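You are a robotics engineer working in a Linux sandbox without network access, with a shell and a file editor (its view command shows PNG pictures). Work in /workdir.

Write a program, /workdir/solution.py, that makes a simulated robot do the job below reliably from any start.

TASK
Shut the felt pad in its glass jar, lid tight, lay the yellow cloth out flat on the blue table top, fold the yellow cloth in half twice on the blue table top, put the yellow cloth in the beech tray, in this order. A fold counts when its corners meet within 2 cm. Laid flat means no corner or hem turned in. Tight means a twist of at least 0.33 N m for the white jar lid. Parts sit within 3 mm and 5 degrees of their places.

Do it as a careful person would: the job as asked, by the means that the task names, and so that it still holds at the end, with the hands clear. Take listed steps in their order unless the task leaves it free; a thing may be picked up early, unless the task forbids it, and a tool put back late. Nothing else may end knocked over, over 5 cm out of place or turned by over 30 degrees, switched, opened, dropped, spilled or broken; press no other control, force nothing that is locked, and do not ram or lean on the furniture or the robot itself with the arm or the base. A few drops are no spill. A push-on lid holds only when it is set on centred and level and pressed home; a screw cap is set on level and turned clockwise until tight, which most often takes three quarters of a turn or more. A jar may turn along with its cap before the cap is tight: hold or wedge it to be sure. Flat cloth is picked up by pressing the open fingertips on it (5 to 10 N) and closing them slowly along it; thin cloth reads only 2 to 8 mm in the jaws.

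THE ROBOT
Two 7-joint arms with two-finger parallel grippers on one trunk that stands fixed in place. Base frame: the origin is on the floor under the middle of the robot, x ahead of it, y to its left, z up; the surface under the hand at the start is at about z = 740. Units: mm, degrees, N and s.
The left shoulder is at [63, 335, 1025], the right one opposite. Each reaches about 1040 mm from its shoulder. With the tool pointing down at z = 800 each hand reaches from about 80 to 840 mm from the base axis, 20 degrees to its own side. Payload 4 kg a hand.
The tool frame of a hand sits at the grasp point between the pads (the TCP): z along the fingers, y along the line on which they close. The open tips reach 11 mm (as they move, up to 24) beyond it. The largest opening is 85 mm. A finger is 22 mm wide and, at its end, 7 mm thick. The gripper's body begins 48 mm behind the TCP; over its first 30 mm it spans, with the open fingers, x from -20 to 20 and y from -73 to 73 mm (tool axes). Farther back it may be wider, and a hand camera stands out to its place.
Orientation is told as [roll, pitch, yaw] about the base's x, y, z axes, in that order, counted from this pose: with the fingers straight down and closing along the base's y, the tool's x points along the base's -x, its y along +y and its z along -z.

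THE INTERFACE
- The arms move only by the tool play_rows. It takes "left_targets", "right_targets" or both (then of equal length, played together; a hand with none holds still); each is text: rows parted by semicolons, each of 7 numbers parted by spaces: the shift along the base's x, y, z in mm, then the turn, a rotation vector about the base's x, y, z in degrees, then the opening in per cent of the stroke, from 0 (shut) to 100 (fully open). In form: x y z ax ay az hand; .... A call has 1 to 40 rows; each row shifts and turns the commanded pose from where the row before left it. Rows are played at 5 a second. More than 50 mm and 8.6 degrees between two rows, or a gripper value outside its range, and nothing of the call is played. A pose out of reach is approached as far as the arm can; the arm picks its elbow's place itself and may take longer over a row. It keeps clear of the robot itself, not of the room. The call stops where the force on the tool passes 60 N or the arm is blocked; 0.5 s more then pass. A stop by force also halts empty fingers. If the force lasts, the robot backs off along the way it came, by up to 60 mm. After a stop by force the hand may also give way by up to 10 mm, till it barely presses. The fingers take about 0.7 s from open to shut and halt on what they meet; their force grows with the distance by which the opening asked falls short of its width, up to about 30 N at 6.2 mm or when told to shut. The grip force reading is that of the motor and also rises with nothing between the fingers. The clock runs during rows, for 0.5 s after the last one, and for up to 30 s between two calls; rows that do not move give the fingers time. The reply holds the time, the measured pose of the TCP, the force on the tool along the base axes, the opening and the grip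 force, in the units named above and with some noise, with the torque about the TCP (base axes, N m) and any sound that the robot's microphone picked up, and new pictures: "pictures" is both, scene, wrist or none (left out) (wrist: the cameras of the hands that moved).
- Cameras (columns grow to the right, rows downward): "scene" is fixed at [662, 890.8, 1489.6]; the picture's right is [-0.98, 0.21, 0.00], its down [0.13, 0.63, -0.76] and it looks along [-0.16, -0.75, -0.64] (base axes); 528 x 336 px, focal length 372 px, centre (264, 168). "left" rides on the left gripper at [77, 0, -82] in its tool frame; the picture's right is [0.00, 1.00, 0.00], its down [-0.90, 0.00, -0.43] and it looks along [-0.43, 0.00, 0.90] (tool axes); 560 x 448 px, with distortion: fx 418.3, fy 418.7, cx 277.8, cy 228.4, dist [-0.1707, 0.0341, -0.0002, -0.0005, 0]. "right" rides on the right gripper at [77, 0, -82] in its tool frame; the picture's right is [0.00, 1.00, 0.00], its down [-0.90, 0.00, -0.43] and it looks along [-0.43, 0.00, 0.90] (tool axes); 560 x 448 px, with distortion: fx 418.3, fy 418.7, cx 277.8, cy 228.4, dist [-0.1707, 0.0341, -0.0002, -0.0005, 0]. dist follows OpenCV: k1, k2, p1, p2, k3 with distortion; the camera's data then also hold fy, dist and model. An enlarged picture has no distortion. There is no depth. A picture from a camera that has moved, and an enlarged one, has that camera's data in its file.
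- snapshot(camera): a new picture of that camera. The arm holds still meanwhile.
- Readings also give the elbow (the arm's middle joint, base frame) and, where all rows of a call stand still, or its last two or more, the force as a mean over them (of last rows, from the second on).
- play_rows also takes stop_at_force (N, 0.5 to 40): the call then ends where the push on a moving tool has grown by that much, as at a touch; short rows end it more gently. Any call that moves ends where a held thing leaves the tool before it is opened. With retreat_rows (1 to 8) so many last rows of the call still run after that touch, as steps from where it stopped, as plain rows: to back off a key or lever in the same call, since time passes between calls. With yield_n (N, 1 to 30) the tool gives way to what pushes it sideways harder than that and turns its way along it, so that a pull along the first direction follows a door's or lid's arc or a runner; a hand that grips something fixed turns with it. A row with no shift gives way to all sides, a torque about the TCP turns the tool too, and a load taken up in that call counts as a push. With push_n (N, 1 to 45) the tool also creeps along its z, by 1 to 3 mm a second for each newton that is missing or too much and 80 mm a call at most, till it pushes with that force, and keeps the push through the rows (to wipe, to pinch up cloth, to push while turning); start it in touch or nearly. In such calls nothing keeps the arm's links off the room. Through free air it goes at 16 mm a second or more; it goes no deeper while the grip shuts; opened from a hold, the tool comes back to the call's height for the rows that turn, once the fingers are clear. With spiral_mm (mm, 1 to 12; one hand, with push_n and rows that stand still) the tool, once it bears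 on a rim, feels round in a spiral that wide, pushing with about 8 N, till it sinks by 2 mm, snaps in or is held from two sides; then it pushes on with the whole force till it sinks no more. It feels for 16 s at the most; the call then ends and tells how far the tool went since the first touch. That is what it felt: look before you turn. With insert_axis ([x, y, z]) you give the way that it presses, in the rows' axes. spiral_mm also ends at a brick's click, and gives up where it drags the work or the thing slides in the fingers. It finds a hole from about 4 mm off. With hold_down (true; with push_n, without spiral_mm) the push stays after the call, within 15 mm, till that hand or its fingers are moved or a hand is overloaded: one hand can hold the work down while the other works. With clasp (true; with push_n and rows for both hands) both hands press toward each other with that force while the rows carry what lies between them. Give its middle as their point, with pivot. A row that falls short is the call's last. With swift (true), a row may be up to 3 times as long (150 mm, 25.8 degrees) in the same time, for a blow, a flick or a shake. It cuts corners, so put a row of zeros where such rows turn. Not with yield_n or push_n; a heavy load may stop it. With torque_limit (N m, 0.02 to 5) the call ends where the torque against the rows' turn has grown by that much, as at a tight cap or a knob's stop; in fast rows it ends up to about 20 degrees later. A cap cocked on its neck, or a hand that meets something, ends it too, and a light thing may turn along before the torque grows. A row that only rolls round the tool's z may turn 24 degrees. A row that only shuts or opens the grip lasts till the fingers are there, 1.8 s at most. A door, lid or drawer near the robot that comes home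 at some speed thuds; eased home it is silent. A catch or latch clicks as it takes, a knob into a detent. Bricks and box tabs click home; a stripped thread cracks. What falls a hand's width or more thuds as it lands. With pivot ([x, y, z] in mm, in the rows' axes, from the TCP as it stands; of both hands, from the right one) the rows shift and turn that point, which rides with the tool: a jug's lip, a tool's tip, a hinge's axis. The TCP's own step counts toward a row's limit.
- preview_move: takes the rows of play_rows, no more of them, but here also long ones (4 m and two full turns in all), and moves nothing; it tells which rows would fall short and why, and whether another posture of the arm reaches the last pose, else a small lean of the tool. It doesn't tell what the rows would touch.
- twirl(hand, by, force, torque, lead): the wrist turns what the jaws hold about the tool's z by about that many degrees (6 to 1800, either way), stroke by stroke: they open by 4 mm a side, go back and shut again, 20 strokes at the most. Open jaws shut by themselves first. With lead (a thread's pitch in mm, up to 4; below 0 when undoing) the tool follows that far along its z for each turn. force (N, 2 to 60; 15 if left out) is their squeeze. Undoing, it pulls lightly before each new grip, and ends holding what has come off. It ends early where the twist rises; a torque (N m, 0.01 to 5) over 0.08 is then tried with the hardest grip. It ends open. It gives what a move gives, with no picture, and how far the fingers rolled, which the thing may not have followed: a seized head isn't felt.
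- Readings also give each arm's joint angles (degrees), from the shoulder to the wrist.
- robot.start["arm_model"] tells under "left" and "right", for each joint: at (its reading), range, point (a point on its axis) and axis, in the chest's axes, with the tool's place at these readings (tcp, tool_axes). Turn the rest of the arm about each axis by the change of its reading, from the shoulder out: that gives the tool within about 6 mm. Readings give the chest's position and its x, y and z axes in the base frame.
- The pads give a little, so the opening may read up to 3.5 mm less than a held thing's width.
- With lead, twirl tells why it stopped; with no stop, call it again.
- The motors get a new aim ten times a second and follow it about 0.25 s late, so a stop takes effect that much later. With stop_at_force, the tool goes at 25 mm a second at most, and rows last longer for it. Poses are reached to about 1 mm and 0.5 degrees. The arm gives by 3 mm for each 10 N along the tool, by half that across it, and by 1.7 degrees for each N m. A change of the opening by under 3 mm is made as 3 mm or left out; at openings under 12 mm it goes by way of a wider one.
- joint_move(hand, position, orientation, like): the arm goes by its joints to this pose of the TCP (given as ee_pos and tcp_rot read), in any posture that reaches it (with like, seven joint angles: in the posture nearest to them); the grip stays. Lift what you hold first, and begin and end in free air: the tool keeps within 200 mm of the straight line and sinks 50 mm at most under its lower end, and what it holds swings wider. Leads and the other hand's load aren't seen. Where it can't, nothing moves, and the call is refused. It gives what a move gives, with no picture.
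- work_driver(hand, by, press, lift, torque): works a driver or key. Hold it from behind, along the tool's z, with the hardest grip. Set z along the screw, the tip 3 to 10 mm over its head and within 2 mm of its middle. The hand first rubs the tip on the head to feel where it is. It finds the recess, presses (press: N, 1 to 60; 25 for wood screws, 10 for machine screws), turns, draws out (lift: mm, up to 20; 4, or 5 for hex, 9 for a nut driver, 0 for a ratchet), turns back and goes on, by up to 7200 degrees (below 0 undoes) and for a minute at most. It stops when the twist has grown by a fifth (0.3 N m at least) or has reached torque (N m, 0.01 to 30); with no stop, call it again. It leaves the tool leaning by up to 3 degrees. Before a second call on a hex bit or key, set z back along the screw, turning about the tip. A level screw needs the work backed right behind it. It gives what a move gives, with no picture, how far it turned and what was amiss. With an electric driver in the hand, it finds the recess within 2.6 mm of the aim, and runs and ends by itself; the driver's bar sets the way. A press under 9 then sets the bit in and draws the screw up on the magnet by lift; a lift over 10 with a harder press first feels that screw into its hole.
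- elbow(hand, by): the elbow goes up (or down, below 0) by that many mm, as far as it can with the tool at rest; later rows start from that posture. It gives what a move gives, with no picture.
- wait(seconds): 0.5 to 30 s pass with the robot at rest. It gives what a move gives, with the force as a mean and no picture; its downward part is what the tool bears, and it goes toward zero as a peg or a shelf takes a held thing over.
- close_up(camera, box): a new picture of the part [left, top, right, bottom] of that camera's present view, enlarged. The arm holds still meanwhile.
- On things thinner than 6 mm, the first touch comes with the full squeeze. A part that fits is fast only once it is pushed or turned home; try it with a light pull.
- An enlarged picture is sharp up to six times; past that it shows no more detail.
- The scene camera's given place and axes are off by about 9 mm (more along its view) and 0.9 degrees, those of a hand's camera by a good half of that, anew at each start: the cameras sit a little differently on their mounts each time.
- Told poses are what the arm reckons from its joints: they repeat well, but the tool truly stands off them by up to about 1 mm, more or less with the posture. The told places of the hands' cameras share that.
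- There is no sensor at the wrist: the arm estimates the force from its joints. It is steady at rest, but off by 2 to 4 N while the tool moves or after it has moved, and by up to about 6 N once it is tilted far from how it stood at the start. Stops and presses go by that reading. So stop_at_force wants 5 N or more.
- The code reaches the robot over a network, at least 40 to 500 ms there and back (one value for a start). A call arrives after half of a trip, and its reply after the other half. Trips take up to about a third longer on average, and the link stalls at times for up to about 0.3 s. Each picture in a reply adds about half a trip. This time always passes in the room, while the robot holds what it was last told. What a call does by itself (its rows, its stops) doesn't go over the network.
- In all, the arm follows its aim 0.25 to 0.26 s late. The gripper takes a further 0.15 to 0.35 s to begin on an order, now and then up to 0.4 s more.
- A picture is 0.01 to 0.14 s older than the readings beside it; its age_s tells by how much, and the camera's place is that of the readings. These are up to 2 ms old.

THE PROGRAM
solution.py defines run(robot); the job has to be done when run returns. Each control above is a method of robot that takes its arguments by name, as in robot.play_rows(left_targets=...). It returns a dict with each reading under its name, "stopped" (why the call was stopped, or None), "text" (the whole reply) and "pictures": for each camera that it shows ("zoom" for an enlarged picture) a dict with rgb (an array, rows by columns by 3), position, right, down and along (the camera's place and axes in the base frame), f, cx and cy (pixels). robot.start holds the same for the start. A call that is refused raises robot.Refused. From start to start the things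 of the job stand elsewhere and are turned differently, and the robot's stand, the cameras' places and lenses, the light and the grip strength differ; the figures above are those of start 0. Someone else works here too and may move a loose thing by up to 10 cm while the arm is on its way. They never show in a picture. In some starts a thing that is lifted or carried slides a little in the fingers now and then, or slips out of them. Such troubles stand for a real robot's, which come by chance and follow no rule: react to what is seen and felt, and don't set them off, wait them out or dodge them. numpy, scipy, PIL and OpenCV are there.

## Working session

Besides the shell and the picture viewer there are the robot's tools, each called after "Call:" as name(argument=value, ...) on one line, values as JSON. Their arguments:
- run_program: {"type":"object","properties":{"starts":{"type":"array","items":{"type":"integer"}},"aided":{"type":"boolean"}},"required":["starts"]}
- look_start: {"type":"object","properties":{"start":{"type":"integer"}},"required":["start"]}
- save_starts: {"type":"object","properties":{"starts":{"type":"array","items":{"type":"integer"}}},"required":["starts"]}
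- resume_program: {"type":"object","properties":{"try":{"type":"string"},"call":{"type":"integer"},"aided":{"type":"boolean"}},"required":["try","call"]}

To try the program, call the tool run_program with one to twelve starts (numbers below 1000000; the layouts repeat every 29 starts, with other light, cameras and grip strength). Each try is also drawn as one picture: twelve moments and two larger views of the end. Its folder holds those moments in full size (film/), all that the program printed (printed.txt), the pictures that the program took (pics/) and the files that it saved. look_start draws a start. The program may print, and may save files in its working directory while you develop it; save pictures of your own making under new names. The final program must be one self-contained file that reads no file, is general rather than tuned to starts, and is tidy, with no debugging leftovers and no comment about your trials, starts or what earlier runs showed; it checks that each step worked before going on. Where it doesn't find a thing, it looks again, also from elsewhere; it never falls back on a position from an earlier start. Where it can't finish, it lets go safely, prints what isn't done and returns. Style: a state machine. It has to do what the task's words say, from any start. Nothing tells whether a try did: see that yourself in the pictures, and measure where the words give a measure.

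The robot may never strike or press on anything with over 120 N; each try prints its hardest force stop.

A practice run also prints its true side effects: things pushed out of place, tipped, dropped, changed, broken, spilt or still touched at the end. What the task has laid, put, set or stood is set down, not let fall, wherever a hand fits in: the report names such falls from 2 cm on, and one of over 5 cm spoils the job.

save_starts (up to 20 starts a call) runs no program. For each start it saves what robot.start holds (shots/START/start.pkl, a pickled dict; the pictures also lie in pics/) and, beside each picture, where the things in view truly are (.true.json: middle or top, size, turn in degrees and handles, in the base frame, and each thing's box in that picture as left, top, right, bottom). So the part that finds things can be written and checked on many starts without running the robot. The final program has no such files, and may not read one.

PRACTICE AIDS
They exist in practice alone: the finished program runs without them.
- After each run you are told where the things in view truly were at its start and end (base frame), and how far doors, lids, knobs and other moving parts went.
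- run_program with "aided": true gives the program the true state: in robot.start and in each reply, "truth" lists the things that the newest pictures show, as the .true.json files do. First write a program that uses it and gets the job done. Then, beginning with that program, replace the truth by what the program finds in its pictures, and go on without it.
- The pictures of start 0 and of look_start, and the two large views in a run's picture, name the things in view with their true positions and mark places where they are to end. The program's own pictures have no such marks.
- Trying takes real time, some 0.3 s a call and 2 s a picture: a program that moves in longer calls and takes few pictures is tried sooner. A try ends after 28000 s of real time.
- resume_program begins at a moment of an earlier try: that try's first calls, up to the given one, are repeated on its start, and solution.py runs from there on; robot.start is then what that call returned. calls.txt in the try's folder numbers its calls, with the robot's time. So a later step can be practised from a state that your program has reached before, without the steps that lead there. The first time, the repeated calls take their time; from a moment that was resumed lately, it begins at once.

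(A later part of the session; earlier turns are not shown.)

```bash
cd /workdir && cat src/g_cloth.py
```

```text
# ---------------------------------------------------------------- the cloth

STAGES, WIDE, LEAN, PRESS = 2, 78.0, 38.0, 15.0
PEEKAT = lambda cloth, tag: None


def is_flat(outline):
    """Whether the outline is that of the whole cloth, with no corner or hem turned in."""
    corners = outline.corners()
    rim = [xy for k in range(4) for xy in np.linspace(corners[k - 1], corners[k], 9)]
    return bool(outline.whole and outline.share > 0.99 and np.abs(sides_of(corners) - np.tile(CLOTH, 2) - 1.5).max() < 10.0
                and min(outline.depth(xy) for xy in rim) > -7.0)


@dataclass
class Fold:
    """Folded cloth: the way that its last crease faces, and on which sides of that (1 is left) its own corners lie."""
    crease: np.ndarray
    sides: tuple

    def stacks(self, corners):
        """Which of these four corners of the outline are those where the cloth's own corners meet."""
        return [int((corners @ (side * left_of(self.crease) - self.crease)).argmax()) for side in self.sides]

    def miss(self, outline):
        """Roughly by how much the corners miss each other, told by their tips and by the area that the cloth covers."""
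        corners, layers = outline.corners(), 4 / len(self.sides)
        return max(600.0 * abs(outline.share * layers - 1.015), *(outline.stagger(corners[k]) for k in self.stacks(corners)))


def dog_ears(outline):
    """The corners that are turned in, of a cloth that lies almost flat."""
    corners = outline.corners()
    ways = [unit(unit(corners[k - 1] - corners[k]) + unit(corners[k - 3] - corners[k])) for k in range(4)]
    return [Corner(xy, left_of(inward), inward, inset=0.0, exact=True) for xy, inward in zip(corners, ways)
            if outline.share > 0.9 and outline.depth(xy) < -5.5]


def edge_corner(outline, index, sense, chord):
    along = unit(outline.way(index, sense) + chord)
    return Corner(outline.points[index], along, sense * left_of(along))


def tip_corner(outline, index):
    inward = turned(outline.way(index, 1), outline.angle(index) / 2)
    return Corner(outline.points[index], turned(inward, 45.0), turned(inward, -45.0), 45.0)


def spreading_choices(outline, table, trail):
    """Pairs of places to take a crumpled cloth by, with their worth and whether the cloth is slack between them.
    Best are the two ends of a whole edge, next a square corner and a point far along its edge, last any two tips.
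    What trailed in the last lay hung free, so its corners are true ones, and single."""
    points, count = outline.points, len(outline.points)
    tips = [i for i in outline.tips() if table.margin(points[i]) > 0.0]
    square = {i: np.exp(-((outline.angle(i) - 90.0) / 22.0) ** 2) for i in tips}
    fresh = {i: np.clip(1.0 - ((points[i] - points) @ trail).max() / 220.0, 0.0, 1.0) if trail is not None else 0.0 for i in tips}
    for i in tips:
        fresh[i] = max(fresh[i], np.clip((cdist(points[[i]], points).max() - norm(CLOTH) + 16.0) / 10.0, 0.0, 1.0))
    for i, j in itertools.permutations(tips, 2):
        chord, arc = points[j] - points[i], outline.stretch(i, 1, 0.0, 2.0 * ((j - i) % count))
        bow = np.abs((arc - points[i]) @ left_of(unit(chord))).max()
        if CLOTH[1] - 55.0 < norm(chord) < CLOTH[0] + 14.0 and bow < 45.0:
            worth = 2.4 + square[i] + square[j] + (0.7 + 0.6 * (outline.share > 0.75)) * (fresh[i] + fresh[j]) - np.abs(CLOTH - 5.0 - norm(chord)).min() / 60.0 - bow / 50.0
            yield worth, [edge_corner(outline, i, 1, unit(chord)), edge_corner(outline, j, -1, -unit(chord))], False
    for i, sense in itertools.product(tips, (1, -1)):
        end = (i + sense * int(outline.straight(i, sense) / 2)) % count
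        length = norm(points[end] - points[i])
        flap = np.radians(np.clip(2.0 * outline.angle(end) - 180.0, 1.0, 90.0))
        length = min(length, CLOTH[1]) - 15.0 - max(0.0, min((CLOTH.mean() - length) * np.cos(flap), HEM / np.tan(flap)))
        if length > 150.0 and outline.share < 0.8:
            far = (i + sense * int(length / 2)) % count
            chord = unit(points[far] - points[i])
            yield (square[i] * (0.8 + 1.5 * length / CLOTH[0] + fresh[i]),
                   [edge_corner(outline, i, sense, chord), edge_corner(outline, far, -sense, -chord)], False)
    for i, j in itertools.combinations(tips, 2):
        apart = norm(points[i] - points[j])
        if 175.0 < apart < 400.0:
            worth = 0.3 + 0.3 * (square[i] + square[j]) + 0.4 * (square[i] * fresh[i] + square[j] * fresh[j])
            yield worth, [tip_corner(outline, i), tip_corner(outline, j)], True


class ClothWork:
    """Pinches the cloth up, lets it hang, and lays it down again: flat, folded, or in the tray."""

    def __init__(self, cell):
        self.cell, self.arms = cell, cell.arms
        self.chance = np.random.default_rng(1)
        self.trail = None
        self.shares = []
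        self.folded = self.expected = None
        self.deeper = 0.0

    def zone(self):
        """The free part of the top, between the jar at its left end and the tray."""
        cell, top = self.cell, self.cell.top
        left = max([-top.half[0] + 30.0] + [top.local(xy)[0] + 68.0 for disc, xy in cell.places.items() if disc is SHUT_JAR])
        right = top.local(cell.tray.corners)[:, 0].min() - 12.0
        left = min(left, right - 425.0)
        return Patch(top.point((left + right) / 2, 0.0), top.u, np.array([(right - left) / 2, top.half[1] - 22.0]))

    @cached_property
    def edge_costs(self):
        return edge_costs(self.cell.table(), self.zone())

    def look(self, level=TOP + 2.0):
        cell = self.cell
        near = next(xy for xy in (self.expected, cell.outline and cell.outline.middle, self.zone().centre) if xy is not None)
        self.expected = None
        return cell.look_at_cloth(near, level, closely=bool(self.folded))

    def rehearse(self, route):
        """Whether the robot itself finds that the hands can go from rest along this route, and back."""
        cell, top = self.cell, self.cell.top
        cell.retire()
        return self.arms.can_play({side: top.way(side, self.arms.pose(side), first.raised(70.0), PINCH)
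                                   + [Step(poses[side]) for poses in route] + top.way(side, route[-1][side], top.rest(side))[:2]
                                   for side, first in route[0].items()})

    def pick(self, plans):
        """The first of the plans that passes its rehearsal, or None. No way to take the cloth up is tried over twice."""
        tried = []
        for plan in itertools.islice(plans, 40):
            if tried.count(id(plan.lift)) < 2 and len(tried) < 8:
                tried.append(id(plan.lift))
                if self.rehearse([plan.carry.holds, *plan.lift, *plan.run]):
                    return plan
        return None

    def plan(self, outline, corners, lay):
        """The best way to lay the cloth. Unless that is to leave it flat, its trailing edge has to be handy for the next."""
        def onward(plan):
            cost = np.interp(bearing(-plan.lane.way), *self.edge_costs, period=360.0)
            return cost * plan.flipped if lay.iron else 0.5 * max(0.0, cost - 220.0)

        return self.pick(plans_to_lay(self.cell.table(), self.zone(), outline, corners, lay, onward))

    def set_on(self, poses, gap):
        """Takes the hands to just above these poses on the cloth."""
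        if not self.cell.travel({side: pose.raised(70.0) for side, pose in poses.items()}, gap):
            raise Trouble("the hands can't get to the cloth")
        self.arms.go({side: [Step(pose.raised(12.0), speed=150.0)] for side, pose in poses.items()}, tolerance=12.0)

    def press(self, holds, force=8.0):
        """Presses the open fingertips down on the cloth. Returns the reading that stands for this force."""
        arms = self.arms
        free = {side: arms.force(side)[2] for side in holds}
        push = force + float(np.clip(max(free.values()), 0.0, 5.0)) * (force > 9.0)
        for rows in (9, 4, 4):
            arms.play({side: [Step(rows=rows)] for side in holds}, push_n=push, insert_axis=DOWN)
            if all(arms.force(side)[2] > min(push - 1.5, free[side] + force - 2.5) for side in holds):
                break
        return push

    def gather(self, holds, force=8.0):
        """Presses the open fingertips on the cloth and closes them along it, which raises a ridge between them."""
        arms = self.arms
        push = self.press(holds, force) + 1.0
        arms.play({side: [Step(hold.gathered(arms.pose(side), 14.0, arms.asked[side]), 14.0, rows=6, ramp=True), Step(rows=2)]
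                   for side, hold in holds.items()}, push_n=push, insert_axis=DOWN)
        PEEKAT(self, 'half')
        return push

    def clamp(self, sides, push=0.0):
        """Shuts the fingers on the ridge: as the hand eases off the top, or with a push that keeps all layers in."""
        arms = self.arms
        if push:
            arms.play({side: [Step(gap=0.0), Step(rows=3)] for side in sides}, push_n=push, insert_axis=DOWN)
            self.squeeze(sides, push_n=push, insert_axis=DOWN)
        else:
            arms.play({side: [Step(gap=0.0), Step(arms.pose(side).raised(5.0), rows=3), Step(rows=2)] for side in sides})
        self.squeeze(sides)
        PEEKAT(self, 'shut')

    def squeeze(self, sides, **pushing):
        """The fingers halt on bunched cloth, which then gives way; they are eased and shut again till they are firm."""
        arms = self.arms
        for _ in range(2 if pushing else 3):
            slack = [side for side in sides if arms.grip(side) < 17.0]
            if slack:
                arms.play({side: [Step(gap=max(4.0, arms.gap(side) + 1.0)), Step(gap=0.0),
                                  Step(rows=3) if pushing else Step(arms.pose(side).raised(1.5), rows=2)] for side in slack}, **pushing)

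    def pinch(self, holds):
        """Takes hold of the cloth. Of two loose layers, the inner one is wedged out of a ridge that is squeezed at its top;
        so there the ridge is first gathered up into a tall loop, which is then clamped at its foot."""
        arms = self.arms
        loose = {side: hold for side, hold in holds.items() if hold.loose}
        firm = [side for side in holds if side not in loose]
        self.set_on(holds, PINCH)
        if loose:
            for stage in range(STAGES):
                for side in loose:
                    above = arms.pose(side).raised(15.0 * bool(stage))
                    wide = above.shifted(above.axes[:, 2] * (tip_length(arms.asked[side]) - tip_length(WIDE)))
                    arms.play({side: [Step(above, speed=80.0), Step(wide, WIDE, rows=4, ramp=True), Step(rows=1)]})
                push = self.gather(loose if stage else holds, PRESS)
                if not stage:
                    self.clamp(firm)
                rise = (WIDE - (14.0 if stage else PINCH)) / 2
                arms.play({other: [Step(arms.pose(other).raised(rise), speed=50.0)] for other in firm})
            self.clamp(loose, push)
            self.squeeze(firm)
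        elif any(hold.roll for hold in holds.values()):
            self.clamp(holds, self.gather(holds, PRESS))
        else:
            self.gather(holds)
            self.clamp(holds)
        self.deeper = 0.0 if self.holds_all(holds) else (self.deeper + 5.0) % 15.0
        if not self.holds_all(holds):
            self.release({side: -hold.closing for side, hold in holds.items()})
            raise Trouble("the fingers caught no cloth")

    def holds_all(self, holds):
        return all(self.arms.gap(side) > 1.2 for side in holds)

    def follow(self, route, speed):
        """Goes along a route with the cloth; a hand that loses it on the way goes on all the same."""
        ways = {side: [Step(poses[side], speed=speed) for poses in route] for side in route[0]}
        for _ in range(3):
            stopped = self.arms.play(ways)
            if not stopped:
                return
            if "left the tool" not in stopped:
                break
            side = next(iter(ways))
            gaps = [norm(step.pose.p - self.arms.pose(side).p) for step in ways[side] if step.pose]
            ways = {side: way[int(np.argmin(gaps)):] for side, way in ways.items()}
        raise Trouble(stopped)

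    def release(self, outward, opening=PINCH, strokes=()):
        """Opens the fingers on the top with the inner one still, so that the outer one strokes the hem out."""
        arms = self.arms
        arms.play({side: [Step(rows=4)] for side in outward}, push_n=4.0, insert_axis=DOWN)
        shrunk = tip_length(0.0) - tip_length(opening)
        arms.play({side: [Step(arms.pose(side).shifted(at(way * opening / 2, 0.0) + shrunk * arms.pose(side).axes[:, 2]),
                               opening, rows=6, ramp=True), Step(rows=2)] for side, way in outward.items()},
                  push_n=4.0, insert_axis=DOWN)
        PEEKAT(self, 'opened')
        for stroke in strokes:
            arms.play({side: [Step(arms.pose(side).shifted(at(shift, 0.0)), speed=30.0), Step(rows=1)] for side, shift in stroke.items()},
                      push_n=6.0, insert_axis=DOWN)
        arms.play({side: [Step(arms.pose(side).raised(70.0), speed=150.0)] for side in outward})

    def slip_off(self, sides):
        """Opens leaning fingers a little, the lower one staying where it is, and draws them back off the fold."""
        ways = {}
        for side in sides:
            pose = self.arms.pose(side)
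            opened = pose.shifted(pose.axes[:, 1] * np.sign(pose.axes[2, 1]) * 10.0)
            clear = opened.shifted(-40.0 * pose.axes[:, 2])
            ways[side] = [Step(opened, 24.0, rows=4, ramp=True), Step(rows=2), Step(clear, speed=50.0), Step(clear.raised(50.0))]
        self.arms.play(ways)
        PEEKAT(self, 'opened')

    def stretch(self, plan):
        """Moves the hands apart till the cloth is taut between them; returns the way down for that span."""
        carry, lay, arms = plan.carry, plan.lay, self.arms
        height = TOP + lay.tail + 70.0
        wide = replace(carry, spread=lay.span / carry.span)
        out = np.diff([carry.points(plan.hub)["left"], wide.points(plan.hub)["left"]], axis=0)[0]
        leans = wide.poses(wide.points(plan.hub), height)
        self.follow([{side: leans[side].shifted(at(out * k, 0.0)) for side, k in zip(SIDES, (-1, 1))}], 200.0)
        arms.play({side: [Step(leans[side], speed=20.0)] for side in SIDES}, stop_at_force=5.0)
        tips = [arms.pose(side).p + arms.pose(side).axes @ carry.holds[side].tip for side in SIDES]
        carry.spread = (norm(tips[0] - tips[1]) - 4.0) / carry.span
        lanes = [plan.lane, *sorted((lane for lane in lay.lanes(carry.table) if lane.way @ plan.lane.way > 0.9),
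                                    key=lambda lane: norm(lane.edge - plan.lane.edge))]
        shifts = np.outer([0.0, 1.0, -1.0], unit(out) * (lay.span - carry.span * carry.spread) / 2)
        runs = (carry.run(replace(lane, start=lane.start + shift, edge=lane.edge + shift), lay) for lane in lanes for shift in shifts)
        return next(filter(self.can_follow, itertools.islice(filter(None, runs), 5)), None) or self.narrowed(plan)

    def narrowed(self, plan):
        """The plan's own way down, with the hands drawn together to the span that the cloth allows."""
        inward = turned(plan.carry.holds["right"].point - plan.carry.middle, plan.carry.turn) * (plan.wide.spread - plan.carry.spread)
        run = [{"left": poses["left"].shifted(at(inward, 0.0)), "right": poses["right"].shifted(at(-inward, 0.0))} for poses in plan.run]
        if not self.can_follow(run):
            raise Trouble("the cloth can't be laid at this span")
        return run

    def can_follow(self, route):
        return self.arms.can_play({side: [Step(poses[side]) for poses in route] for side in route[0]})

    def lay_down(self, plan):
        """Takes the cloth up and lays it out along the plan's lane."""
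        carry, lane = plan.carry, plan.lane
        self.pinch(carry.holds)
        self.folded = None
        self.follow(plan.lift, 220.0)
        run = self.stretch(plan) if plan.lay.span > carry.span > 0.0 else plan.run
        if plan.lay.iron and not lane.over_edge:
            detour = carry.iron(plan.hub, lane, plan.lay)
            if detour and self.can_follow(detour):
                self.follow(detour, 160.0)
                PEEKAT(self, 'ironed')
        self.follow(run[:1], 180.0)
        self.arms.call("wait", seconds=0.8)
        PEEKAT(self, 'hung')
        if plan.lay.graze:
            self.follow(run[1:3], 100.0)
            PEEKAT(self, 'grazed')
        self.follow(run[3 if plan.lay.graze else 1:4], 160.0)
        PEEKAT(self, 'glide')
        self.follow(run[4:], 60.0)
        PEEKAT(self, 'landed')
        middle = np.mean([pose.p[:2] for pose in run[-1].values()], axis=0)
        across = left_of(lane.way)
        strokes = [{side: lane.way * plan.lay.ahead + across * np.sign(across @ (pose.p[:2] - middle)) * plan.lay.smooth
                    for side, pose in run[-1].items()}] if plan.lay.smooth else []
        if plan.lay.pitch < 0.0:
            self.slip_off(carry.holds)
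        else:
            self.release({side: -turned(hold.closing, carry.turn) if hold.gather else lane.way for side, hold in carry.holds.items()},
                         PINCH, strokes)
        self.trail, self.expected = lane.way, lane.edge + lane.way * plan.lay.length / 2

    def sweep(self, corners, outline):
        """Opens the fingers on the cloth at each of the corners, so that the outer one strokes a dog-ear out."""
        for corner in corners:
            for holds in sorted(pinches(self.cell.table(), [corner], outline, 1.0), key=cost_of):
                (side, hold), = holds.items()
                shut = hold.gathered(hold, 0.0)
                if self.rehearse([{side: shut}, {side: hold.shifted(at(-10.0 * hold.closing, 0.0))}]):
                    self.set_on({side: shut}, 0.0)
                    self.press(holds)
                    self.release({side: -hold.closing}, 70.0)
                    break

    def lay_best(self, outline, choices, deeper=0.0):
        """Lays the cloth out by the best of these choices, taking it so much further in. Tells whether there was a way."""
        zone, plans = self.zone(), []
        for worth, corners, slack in sorted(choices, key=lambda choice: -choice[0])[:14]:
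            if plans and (len(plans) > 2 or worth < max(plan[0] for plan in plans)):
                break
            apart = norm(corners[0].point - corners[1].point)
            whole = apart > CLOTH[1] - 28.0 and not slack
            outer = (14.0 if whole and outline.share > 0.7 else 7.0) + 1.4 * deeper
            corners = [replace(corner, inset=corner.inset + deeper, outer=outer) for corner in corners]
            for span in (370.0, 290.0) if slack else (TAUT, 0.0) if whole else (0.0,):
                lay = whole_lay(zone, corners, span) if whole else Lay(
                    zone, CLOTH[0], min(max(apart, span) + 70.0, 390.0), outer + HEM - 7.0, span, 0.3 if slack else 1.0)
                plan = self.plan(outline, corners, lay)
                if plan:
                    plans.append((worth - plan.cost / 130.0, plan))
                    break
        if plans:
            plan = max(plans)[1]
            self.lay_down(plan)
            if plan.lay.iron and not plan.lane.over_edge and not plan.flipped:
                self.trail = -plan.lane.way
        return bool(plans)

    def spread_out(self, outline):
        """One round of opening the cloth up. After a round that gained nothing it is taken further in, where the fingers
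        get only its top layer; after several, it is shaken up by one tip."""
        self.shares.append(outline.share)
        near_misses = sum(share > 0.85 for share in self.shares)
        idle = [len(self.shares) > n and max(self.shares[-n:]) < min(self.shares[-n - 1] + 0.04, 0.8) for n in (1, 4)]
        whim = 2.5 if near_misses > 3 and outline.share > 0.85 else 0.3
        choices = [(worth + self.chance.uniform(0.0, whim if worth > 2.6 else 0.3), corners, slack)
                   for worth, corners, slack in spreading_choices(outline, self.cell.table(), self.trail)]
        if near_misses > 8 or idle[1] or not self.lay_best(outline, choices, self.deeper or 12.0 * idle[0]):
            self.drag(outline, self.chance.permutation(outline.tips()), self.deeper)

    def unfold(self, outline):
        """Opens the cloth again by the free corners of its top layer."""
        corners = outline.corners()
        stacks = self.folded.stacks(corners)
        edges = [(0.0, side_corners(corners, k), False) for k in stacks if (k + 1) % 4 in stacks]
        self.shares.clear()
        if not self.lay_best(outline, edges, 10.0):
            self.drag(outline, sorted(outline.tips(), key=lambda i: cdist(outline.points[[i]], corners[stacks]).min()), 14.0)

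    def drag(self, outline, tips, deeper):
        """Lifts the cloth with one hand by the first of these tips that can be had, and lays it along the front."""
        table, zone = self.cell.table(), self.zone()
        front = Patch(zone.point(0.0, -50.0), zone.u, zone.half - [0.0, 50.0])
        self.shares.clear()
        for index in tips:
            corner = tip_corner(outline, index)
            corner = replace(corner, inset=corner.inset + deeper, outer=corner.outer + deeper)
            plan = table.margin(corner.point) > -25.0 and self.plan(outline, [corner], Lay(front, CLOTH[0], 200.0, fussy=0.2))
            if plan:
                return self.lay_down(plan)
        raise Trouble("no part of the cloth can be pinched")

    def shove(self, outline):
        """Takes the tip of the heap that lies nearest to the small things over to the heap's far side."""
        cell = self.cell
        things = np.array(list(cell.places.values()))
        zone = self.zone()
        back = Patch(zone.point(zone.half[0] - 120.0, 60.0), zone.u, np.array([120.0, zone.half[1] - 60.0]))
        for index in sorted(outline.tips(), key=lambda i: cdist(outline.points[i:i + 1], things).min()):
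            corners = [tip_corner(outline, index)]
            plan = self.pick(plans_to_lay(cell.table(), zone, outline, corners, Lay(back, 200.0, 150.0, fussy=0.2)))
            if plan:
                return self.lay_down(plan)
        raise Trouble("the cloth can't be got out of the way")

    def fold(self, outline):
        """Lifts the cloth by both ends of its middle line, so that the halves hang evenly, and lays it down so.
        The lower half takes the longer way round the fingers, so it is given a little more. Tells whether there was a way."""
        crease = self.folded.crease if self.folded else None
        plans = [plans_to_fold(self.cell.table(), self.zone(), self.cell.tray, outline, k, crease) for k in range(1 if self.folded else 2)]
        plan = self.pick(heapq.merge(*plans))
        if plan is None:
            return False
        way, turn = plan.lane.way, plan.carry.turn
        more = at(turned(-way, -turn), 0.0) * (2.0 if self.folded else 3.0)
        plan.carry.holds = {side: hold.shifted(more) for side, hold in plan.carry.holds.items()}
        self.lay_down(plan)
        self.folded = Fold(way, (1, -1) if crease is None else (np.sign(-turned(crease, turn) @ left_of(way)),))
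        return True

    def tow(self, outline, tows_from):
        """Takes the folded cloth by its last crease and draws it along. Tells whether there was a way."""
        for holds, route, way in routes_to_tow(self.cell.table(), outline, self.folded.crease, tows_from)[:6]:
            if self.rehearse([holds, *route]):
                self.pinch(holds)
                self.follow(route[:-1], 130.0)
                self.follow(route[-1:], 60.0)
                self.release(dict.fromkeys(holds, way), 34.0)
                self.folded.crease, self.expected = way, next(iter(route[-1].values())).p[:2] - 55.0 * way
                return True
        return False
```

```bash
cd /workdir && cat src/h_job.py src/dev.py src/exp17.py src/exp18.py src/p.py; cat tools/b.sh
```

```text
# ---------------------------------------------------------------- the job

class Job:
    """The state machine. Each state does one step, checks it, and names the next state."""

    TRIES = {"begin": 3, "search": 8, "calibrate": 4, "stand_jar": 8, "free_things": 4, "pad": 8, "lid": 8, "tighten": 5,
             "park": 4, "flatten": 110, "second_fold": 20, "stow": 24, "check": 12, "unfold": 20}

    def __init__(self, robot):
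        self.cell = Cell(robot)
        self.cloth = ClothWork(self.cell)
        self.jar = None
        self.calibrated = []
        self.swept = self.tugged = False
        self.tries = dict.fromkeys(self.TRIES, 0)
        self.to_do = ["the pad is not in the jar", "the lid is not tight", "the cloth has not lain flat",
                      "the cloth is not folded twice", "the cloth is not in the tray"]

    def run(self, state="begin"):
        while state and self.tries[state] < self.TRIES[state]:
            self.tries[state] += 1
            try:
                state = getattr(self, state)()
            except Trouble as trouble:
                print(f"{state}: {trouble}")
                self.make_safe()
                state = self.after_trouble(state)
        self.make_safe()
        print("Not done: " + "; ".join(self.to_do) if self.to_do else "The job is done.")

    def make_safe(self):
        try:
            self.cell.let_go()
        except Trouble as trouble:
            print(f"letting go: {trouble}")

    def after_trouble(self, state):
        if state in ("calibrate", "stand_jar", "free_things", "pad", "lid", "tighten", "park"):
            return "search"
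        if state == "unfold" or not self.cloth.folded and state in ("second_fold", "stow", "check"):
            self.cloth.folded = None
            return "flatten"
        return state

    def done(self, text):
        if text in self.to_do:
            self.to_do.remove(text)

    def begin(self):
        self.cell.find_top()
        for side in sorted(SIDES, key=lambda side: -abs(self.cell.top.rest(side).heading)):
            self.cell.arms.swing(side, self.cell.top.rest(side))
        self.cell.find_top()
        return "search"

    def search(self):
        cell = self.cell
        shut = SHUT_JAR in cell.places
        if not cell.search((SHUT_JAR,) if shut else (JAR, PAD, LID)):
            if not cell.tray or not cell.outline or not cell.places:
                raise Trouble("not all the things show")
            return "free_things"
        self.jar = self.jar or JarWork(cell)
        if shut:
            return "tighten" if "the lid is not tight" in self.to_do else "park"
        return "calibrate" if not self.calibrated else "stand_jar"

    def calibrate(self):
        side = OTHER[self.jar.hand] if self.calibrated else self.jar.hand
        self.cell.calibrate(side, known=bool(self.calibrated))
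        self.calibrated.append(side)
        return "pad" if len(self.calibrated) == 2 else "stand_jar"

    def stand_jar(self):
        if not self.jar.stand_jar(JAR):
            return "free_things"
        return "pad" if len(self.calibrated) == 2 else "calibrate"

    def free_things(self):
        outline = self.cloth.look()
        self.cloth.shove(outline)
        return "search"

    def pad(self):
        if not self.jar.pad_is_in():
            if not self.jar.fetch(PAD):
                return "free_things"
            self.jar.put_pad_in()
            return "pad"
        self.done("the pad is not in the jar")
        del self.cell.places[PAD]
        return "lid"

    def lid(self):
        if not self.jar.fetch(LID):
            return "free_things"
        self.jar.screw_lid_on()
        return "tighten"

    def tighten(self):
        if not self.jar.stand_jar(SHUT_JAR):
            return "free_things"
        if not self.jar.tighten(0.6 if self.tries["tighten"] < 3 else 0.48):
            return "tighten"
        self.done("the lid is not tight")
        return "park"

    def park(self):
        return "flatten" if self.jar.park() else "free_things"

    def flatten(self):
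        outline = self.cloth.look()
        if is_flat(outline) and self.cell.top.margin(outline.points) > 0.0:
            self.done("the cloth has not lain flat")
            if self.cloth.fold(outline):
                return "second_fold"
        elif dog_ears(outline) and not self.swept:
            self.swept = True
            self.cloth.sweep(dog_ears(outline), outline)
            return "flatten"
        self.swept = False
        self.cloth.spread_out(outline)
        return "flatten"

    def second_fold(self):
        outline = self.cloth.look(TOP + 3.0)
        if self.cloth.folded.miss(outline) > 15.0 or not self.cloth.fold(outline):
            return "unfold"
        self.tugged = False
        return "stow"

    def stow(self):
        self.cell.look_at_tray()
        outline = self.cloth.look(TOP + 5.0)
        if self.cloth.folded.miss(outline) > 21.0:
            return "unfold"
        if self.cloth.tow(outline, partial(tows, self.cell.top, self.cell.tray)):
            return "check"
        if self.tugged or not self.cloth.tow(outline, tugs):
            return "unfold"
        self.tugged = True
        return "stow"

    def unfold(self):
        self.cloth.unfold(self.cell.outline)
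        return "flatten"

    def check(self):
        outline = self.cloth.look(TRAY_FLOOR + 5.0)
        if self.cell.tray.margin(outline.points) < 6.0 or self.cloth.folded.miss(outline) > 18.0:
            return "unfold"
        self.done("the cloth is not folded twice")
        self.done("the cloth is not in the tray")
        return None


def run(robot):
    Job(robot).run()


# ================================================================ dev only
import os, time, json, pickle, sys, traceback
LOG = open('log.txt', 'w')
START = int(os.path.basename(os.getcwd()).split('start')[-1]) if 'start' in os.path.basename(os.getcwd()) else -1
np.set_printoptions(precision=1, suppress=True, linewidth=200)
def log(*a): print(*a, file=LOG, flush=True)
class Enough(BaseException): pass
class Spy:
    def __init__(s, robot):
        s._r = robot; s.start = robot.start; s.Refused = robot.Refused; s.n = 0; s.truth = {}; s.t0 = time.time(); s.clock = 0
        s._see(robot.start)
    def _see(s, r):
        for x in r.get('truth') or []: s.truth[x['name']] = x
    def __getattr__(s, name):
        def f(**k):
            s.n += 1
            who = '<'.join([fr.name for fr in traceback.extract_stack()[::-1] if fr.name not in ('f', 'w', 'call', 'play', 'go', 'can_play', '<genexpr>', '<listcomp>', '<dictcomp>')][:2])
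            opt = {a: b for a, b in k.items() if not a.endswith('_targets') and (a, b) != ('pictures', 'none') and a != 'insert_axis'}
            try: r = getattr(s._r, name)(**k)
            except s.Refused as e:
                log(f'[{s.n}] {name} {who} {opt} REFUSED {e}'); s.n -= 1; raise
            if name == 'preview_move':
                if 'fall short' in r['text']: log(f'[{s.n}] PREVIEW {who}', r['text'].replace('\n', ' | ').replace('hand would fall short', '').replace('; another posture of the arm reaches the last pose', '')[:230])
                return r
            s._see(r); s.clock = r.get('clock') or s.clock
            hands = [h for h in SIDES if h + '_targets' in k or k.get('hand') == h]
            n = max([k[h + '_targets'].count(';') + 1 for h in SIDES if h + '_targets' in k], default=0)
            o = f"[{s.n}] {r.get('clock')}s {name if name != 'play_rows' else str(n) + 'r'} {who} {opt if opt and name != 'joint_move' else ''}"
            if 'left_ee_pos' in r:
                for h in hands:
                    P = read_pose(r, h)
                    o += f" |{h[0]} {P.p} h{P.heading:.0f} l{P.lean.round().astype(int)} F{np.array(r[h+'_contact_force'])} Mz{r[h+'_moment'][2]} gap {r[h+'_finger_gap']}/{r[h+'_grasp_force']:.0f}"
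            extra = [l for l in r['text'].split('\n') if l.strip() and not l.startswith(('left_', 'right_', 'clock', 'chest', 'taken')) and 'joints allow' not in l]
            if extra and name not in ('snapshot', 'close_up'): o += '\n      ! ' + ' | '.join(extra)[:260]
            log(o)
            return r
        return f
SPY = None; REC = []; JOB = None
LIMIT = float(os.environ.get('LIMIT', 0)) or None
def tcloth():
    c = SPY.truth.get('yellow cloth')
    if not c: return None
    q = np.array(c['own_corners']); d = cdist(q, q)
    return f"open {c['lies_open']} top {c['top_z']} q {q.astype(int).tolist()} sides {[int(d[i, (i + 1) % 4]) for i in range(4)]} diag {int(d[0, 2])},{int(d[1, 3])}"
def tthing(n):
    t = SPY.truth.get(n)
    return t and f"{n[-3:]} {t['centre']} yaw {t['yaw']} tilt {t['tilt']}"
NAMES = {'jar': 'glass jar', 'pad': 'felt pad', 'lid': 'white jar lid', 'shut jar': 'white jar lid'}
def hook(owner, name, after=None, before=None):
    f = owner[name] if isinstance(owner, dict) else getattr(owner, name)
    def w(*a, **k):
        if before: before(*a, **k)
        r = f(*a, **k)
        if after: after(r, *a, **k)
        return r
    if isinstance(owner, dict): owner[name] = w
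    else: setattr(owner, name, w)
def rec(kind, **k):
    REC.append(dict(kind=kind, n=SPY.n, clock=SPY.clock, truth=dict(SPY.truth), **k)); pickle.dump(REC, open('rec.pkl', 'wb'))
def err(disc, xy):
    t = SPY.truth.get(NAMES[disc.name]); return t and (xy - np.array(t['centre'][:2]))
LAST = {}
def _view(r, cell, cam): LAST['view'] = dict(picture=r.picture, mount=cell.mounts[cam].copy(), cast=np.array(cell.casts[cam]), cam=cam)
def _look(o, cloth, *a):
    c = o.corners(); T = cloth.cell.top
    log(f'  LOOK share {o.share:.3f} whole {o.whole} flat {is_flat(o)} sides {sides_of(c).round()} miss {cloth.folded and round(min(999, cloth.folded.miss(o)))} TRUE', tcloth())
    px = View(LAST['view']['picture'], LAST['view']['mount']).pixels(np.column_stack([o.points, np.full(len(o.points), TOP)]))
    box = np.clip([*px.min(0) - 25, *px.max(0) + 25], 0, [560, 448, 560, 448]).astype(int).tolist()
    zoom = SPY.close_up(camera=LAST['view']['cam'], box=box)['pictures']['zoom']
    rec('look', zoom=zoom, points=o.points, view=LAST['view'], top=(T.centre, T.u, T.half), trail=cloth.trail, size=cloth.folded and ((360, 180) if len(cloth.folded.sides) == 2 else (187, 177)), crease=cloth.folded and cloth.folded.crease, sides=cloth.folded and cloth.folded.sides, tray=(cloth.cell.tray.centre, cloth.cell.tray.u))
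def _pinch(cloth, p):
    T = cloth.cell.top; fold = not next(iter(p.carry.holds.values())).gather
    log('  PLAN', f"fold {fold} span {p.carry.span:.0f}->{p.lay.span} cost {p.cost:.0f} turn {p.carry.turn:.0f}{' flip' * (p.flipped and not fold)}{' whole' * p.lay.iron} way {wrap(bearing(p.lane.way)-bearing(T.u)):.0f} edge {T.local(p.lane.edge).astype(int)}",
        ' '.join(f"{s[0]}{T.local(h.point).astype(int)} cl{wrap(bearing(h.closing)-bearing(T.u)):.0f} tilt{norm(h.lean):.0f}" for s, h in p.carry.holds.items()))
    rec('plan', holds={s: (h.point, h.closing) for s, h in p.carry.holds.items()}, edge=p.lane.edge, way=p.lane.way, fold=fold, span=p.lay.span, cost=p.cost, turn=p.carry.turn)
BASE = 0
def plain(x):
    import dataclasses
    if isinstance(x, Disc): return ('Disc', x.name)
    if dataclasses.is_dataclass(x): return ('DC', type(x).__name__, {f.name: plain(getattr(x, f.name)) for f in dataclasses.fields(x)})
    if isinstance(x, dict): return {plain(k): plain(v) for k, v in x.items()}
    return x
def fancy(x):
    if isinstance(x, tuple) and len(x) and isinstance(x[0], str) and x[0] == 'Disc': return {d.name: d for d in SHOWN}[x[1]]
    if isinstance(x, tuple) and len(x) and isinstance(x[0], str) and x[0] == 'DC': return globals()[x[1]](**fancy(x[2]))
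    if isinstance(x, dict): return {fancy(k): fancy(v) for k, v in x.items()}
    return x
STATES = {}
def save_state(job, name):
    import copy
    own = lambda o, skip: {k: v for k, v in vars(o).items() if k not in skip}
    STATES[SPY.n + BASE] = copy.deepcopy(plain(dict(state=name, cell=own(job.cell, ('arms',)), asked=job.cell.arms.asked, hand=job.jar and job.jar.hand,
                         cloth=own(job.cloth, ('cell', 'arms')), job=own(job, ('cell', 'cloth', 'jar')))))
    pickle.dump(STATES, open('states.pkl', 'wb'))
def load_state(robot, run, n):
    global BASE
    BASE = n; S = fancy(pickle.load(open(f'/workdir/runs/{run}/states.pkl', 'rb'))[n]); job = Job(robot)
    vars(job.cell).update(S['cell']); vars(job.cloth).update(S['cloth']); vars(job).update(S['job']); job.cell.arms.asked = S['asked']
    job.tries = dict.fromkeys(Job.TRIES, 0)
    if S['hand']: job.jar = JarWork(job.cell); job.jar.hand = S['hand']
    return job, S['state']
def _state(name):
    def before(job):
        log(f'STATE {name} n={SPY.n + BASE} t={SPY.clock} real={time.time() - SPY.t0:.0f}')
        save_state(job, name)
        if STOP(name, SPY.clock): raise Enough()
    return before
STOP = lambda name, clock: clock > 660
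for _n in Job.TRIES:
    if hasattr(Job, _n): hook(Job, _n, before=_state(_n))
hook(Cell, 'view', _view)
hook(globals(), 'edge_costs', lambda r, T, z: log('  EDGES', dict(zip(wrap(r[0] - bearing(T.u)).round().tolist(), r[1].round().tolist()))))
hook(Cell, 'search', lambda r, c, discs: log('  SEARCH', r, 'top', c.top.centre, f'{bearing(c.top.u):.1f}', c.top.half, 'tray', c.tray and (c.tray.centre, round(bearing(c.tray.u))), (SPY.truth.get('beech tray') or {}).get('centre'), (SPY.truth.get('beech tray') or {}).get('yaw'), {d.name: err(d, xy) for d, xy in c.places.items()}))
hook(globals(), 'find_disc', lambda r, v, d, t, near=None, within=130., least=1., tray=None: within < 30 and log(f'  DISC {d.name} within {within} score {r[1]:.2f} err', err(d, r[0])))
hook(Cell, 'spot', lambda r, c, d, *a: log(f'  SPOT {d.name} gone {r:.1f} err', err(d, c.places[d]), *[tthing(n) for n in ('glass jar', 'white jar lid') if d is SHUT_JAR]))
hook(Cell, 'calibrate', lambda r, c, side, known: log('  CAL', side, c.mounts[side][:3], np.array2string(c.mounts[side][3:], precision=2), 'err', err(JAR, c.places[JAR])))
hook(ClothWork, 'look', _look)
hook(ClothWork, 'lay_down', before=_pinch)
hook(globals(), 'routes_to_tow', lambda r, T, o, cr, f: log('  STOW', len(r), r and (list(r[0][0]), len(r[0][1]), 'turn', round(wrap(bearing(r[0][2]) - bearing(cr))))))
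hook(ClothWork, 'sweep', before=lambda c, cs, o: (log('  SWEEP', len(cs), [round(o.depth(x.point)) for x in cs]), rec('sweep', at=[x.point for x in cs])))
hook(ClothWork, 'stretch', lambda r, c, p: log(f'  STRETCH {p.carry.span:.0f} -> {p.carry.span * p.carry.spread:.0f}'))
_print = print
def print(*a, **k):
    _print(*a, **k)
    if 'file' not in k: _print('PRINT', *a, file=LOG, flush=True)
_run = run
def main(robot): _run(robot)
def run(robot):
    global SPY
    SPY = Spy(robot)
    try: main(SPY)
    except Enough: log('ENOUGH')
    except Exception: log(traceback.format_exc()); print('EXC')
    log('END', SPY.clock, f'real {time.time() - SPY.t0:.0f}')

STOP = lambda name, clock: name == 'flatten' and clock > 1150
MODE = dict(tags=(), pics=(), name='')
def PEEKAT(c, tag):
    A = c.arms
    if tag not in MODE['tags'] + MODE['pics']: return
    if tag in MODE['pics']:
        ims = [SPY.snapshot(camera=s)['pictures'][s]['rgb'][:, :, ::-1] for s in SIDES]
        cv2.imwrite(f'my_{SPY.n:03d}_{tag}_{MODE["name"]}.png', np.vstack(ims))
    else: SPY.snapshot(camera='scene')
    log('   now', tag, *[f"{s[0]} {A.gap(s)}/{A.grip(s):.0f}" for s in SIDES], tcloth())
hook(Job, 'flatten', before=lambda job: MODE.update(tags=('ironed',), pics=(), name='fl'))
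hook(Job, 'second_fold', before=lambda job: MODE.update(tags=('half', 'landed'), pics=('shut', 'hung'), name='f2'))
hook(Job, 'stow', before=lambda job: MODE.update(tags=('half', 'shut', 'opened'), pics=(), name='st'))

STOP = lambda name, clock: False
def truthq():
    return np.array(SPY.truth['yellow cloth']['own_corners'], float)
def show(tag, cam='scene'):
    SPY.snapshot(camera=cam); q = truthq(); T = JOB.cell.top
    L = np.column_stack([T.local(q), q[:, 2] - TOP]).round().astype(int)
    log('PRINT', f'{tag:34s}', *[str(p.tolist()) for p in L], 'max', round(cdist(q, q).max()), 'top', SPY.truth['yellow cloth']['top_z'], 'open', SPY.truth['yellow cloth']['lies_open'])
    return q
def rub(xy, shift, force=5.0, gap=0.0, speed=30.0, level=TOP + 4.0, turn=0.0, side=None, keep=False):
    c = JOB.cloth; cell = c.cell; A = c.arms; side = side or cell.nearer(xy)
    offers = [Pose(at(xy, level), azimuth(side, xy) + s, ray(azimuth(side, xy)) * t, abs(s) / 10 + t).carrying([0, 0, tip_length(gap)]) for s in (0, 45, -45, 90, -90) for t in (0, 8, 16, 24)]
    pose = cell.table().first(side, offers, gap)
    c.set_on({side: pose}, gap)
    free = A.force(side)[2]
    A.play({side: [Step(rows=9)]}, push_n=force + max(0, free), insert_axis=DOWN)
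    p0 = A.pose(side); f0 = A.force(side)
    A.play({side: [Step(replace(p0, p=p0.p + at(shift, 0), heading=p0.heading + turn), speed=speed), Step(rows=2)]}, **(dict(push_n=force + max(0, free), insert_axis=DOWN) if keep else {}))
    log(f'   rub z {p0.p[2] - 24 - TOP:.1f} free {free} F {f0} -> {A.force(side)}')
    A.play({side: [Step(A.pose(side).raised(70.0), speed=150.0)]})
def look(tag, level=TOP + 4.0):
    o = JOB.cloth.look(level); return o, show(tag)
def main(robot):
    global JOB, P
    P = PS[int(os.path.basename(os.getcwd())[:3]) - FIRST]
    JOB, state = load_state(robot, P['run'], P['n'])
    P['do']()
def top_corner(q): return q[np.argmax(q[:, 2])]
def quarter_tests(moves, level=TOP + 8):
    for name, where, mv, force in moves:
        o, q = look('look', level - 3)
        cr = JOB.cloth.folded.crease; lat = left_of(cr) * JOB.cloth.folded.sides[0]
        xy = q[:, :2].mean(0) + cr * where[0] - lat * where[1]
        shift = cr * mv[0] - lat * mv[1]
        rub(xy, shift, force, level=level); show(f'{name} {JOB.cell.top.local(JOB.cell.top.centre + shift).round()} {force}N')
def e1():
    c = JOB.cloth; o, q = look('strip')
    c.fold(o)
    quarter_tests([('corner out', (28, 28), (-12, 0), 4), ('corner in', (28, 28), (12, 0), 4), ('corner lat out', (28, 28), (0, -12), 4), ('corner lat in', (28, 28), (0, 12), 4),
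                   ('crease1 side out', (28, 170), (-12, 0), 4), ('crease1 side in', (28, 170), (12, 0), 4), ('crease1 lat in', (28, 170), (0, 12), 4), ('crease1 lat out', (28, 170), (0, -12), 4),
                   ('corner out hard', (28, 28), (-12, 0), 10), ('middle in', (90, 90), (20, 0), 4), ('crease2 drag', (165, 90), (60, 0), 5)])
    look('end')
def e2():
    c = JOB.cloth; o, q = look('strip'); cr = c.folded.crease; lat = left_of(cr); mid = o.middle
    for name, where, mv in [('corner out', (-70, 150), (-14, 0)), ('corner in', (-70, 150), (14, 0)), ('corner lat out', (-70, 150), (0, 12)), ('corner lat in', (-70, 150), (0, -12)),
                            ('middle out', (-65, 0), (-14, 0)), ('middle in', (0, 0), (14, 0)), ('middle in', (40, 0), (14, 0)), ('middle out', (40, 0), (-14, 0)), ('crease drag', (82, 0), (70, 0)), ('crease lat', (82, 150), (0, 50))]:
        shift = cr * mv[0] + lat * mv[1]
        rub(c.cell.outline.middle + cr * where[0] + lat * where[1], shift, 4.0); show(f'{name} {c.cell.top.local(c.cell.top.centre + shift).round()}')
        if 'crease' in name or name == 'corner lat in' or name == 'middle in': look('look')
FIRST = 69
R = dict(run='068_start122', n=213)
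PS = [dict(R, do=e1), dict(R, do=e2)]
#!/bin/bash
# build: b.sh [extra files...]
cd /workdir/src; cat [a-h]_*.py "$@" > ../solution.py; cd ..; python -m py_compile solution.py && python -m pyflakes solution.py 2>/dev/null | grep -v "imported but\|redefinition" | head; wc -l solution.py; date
```

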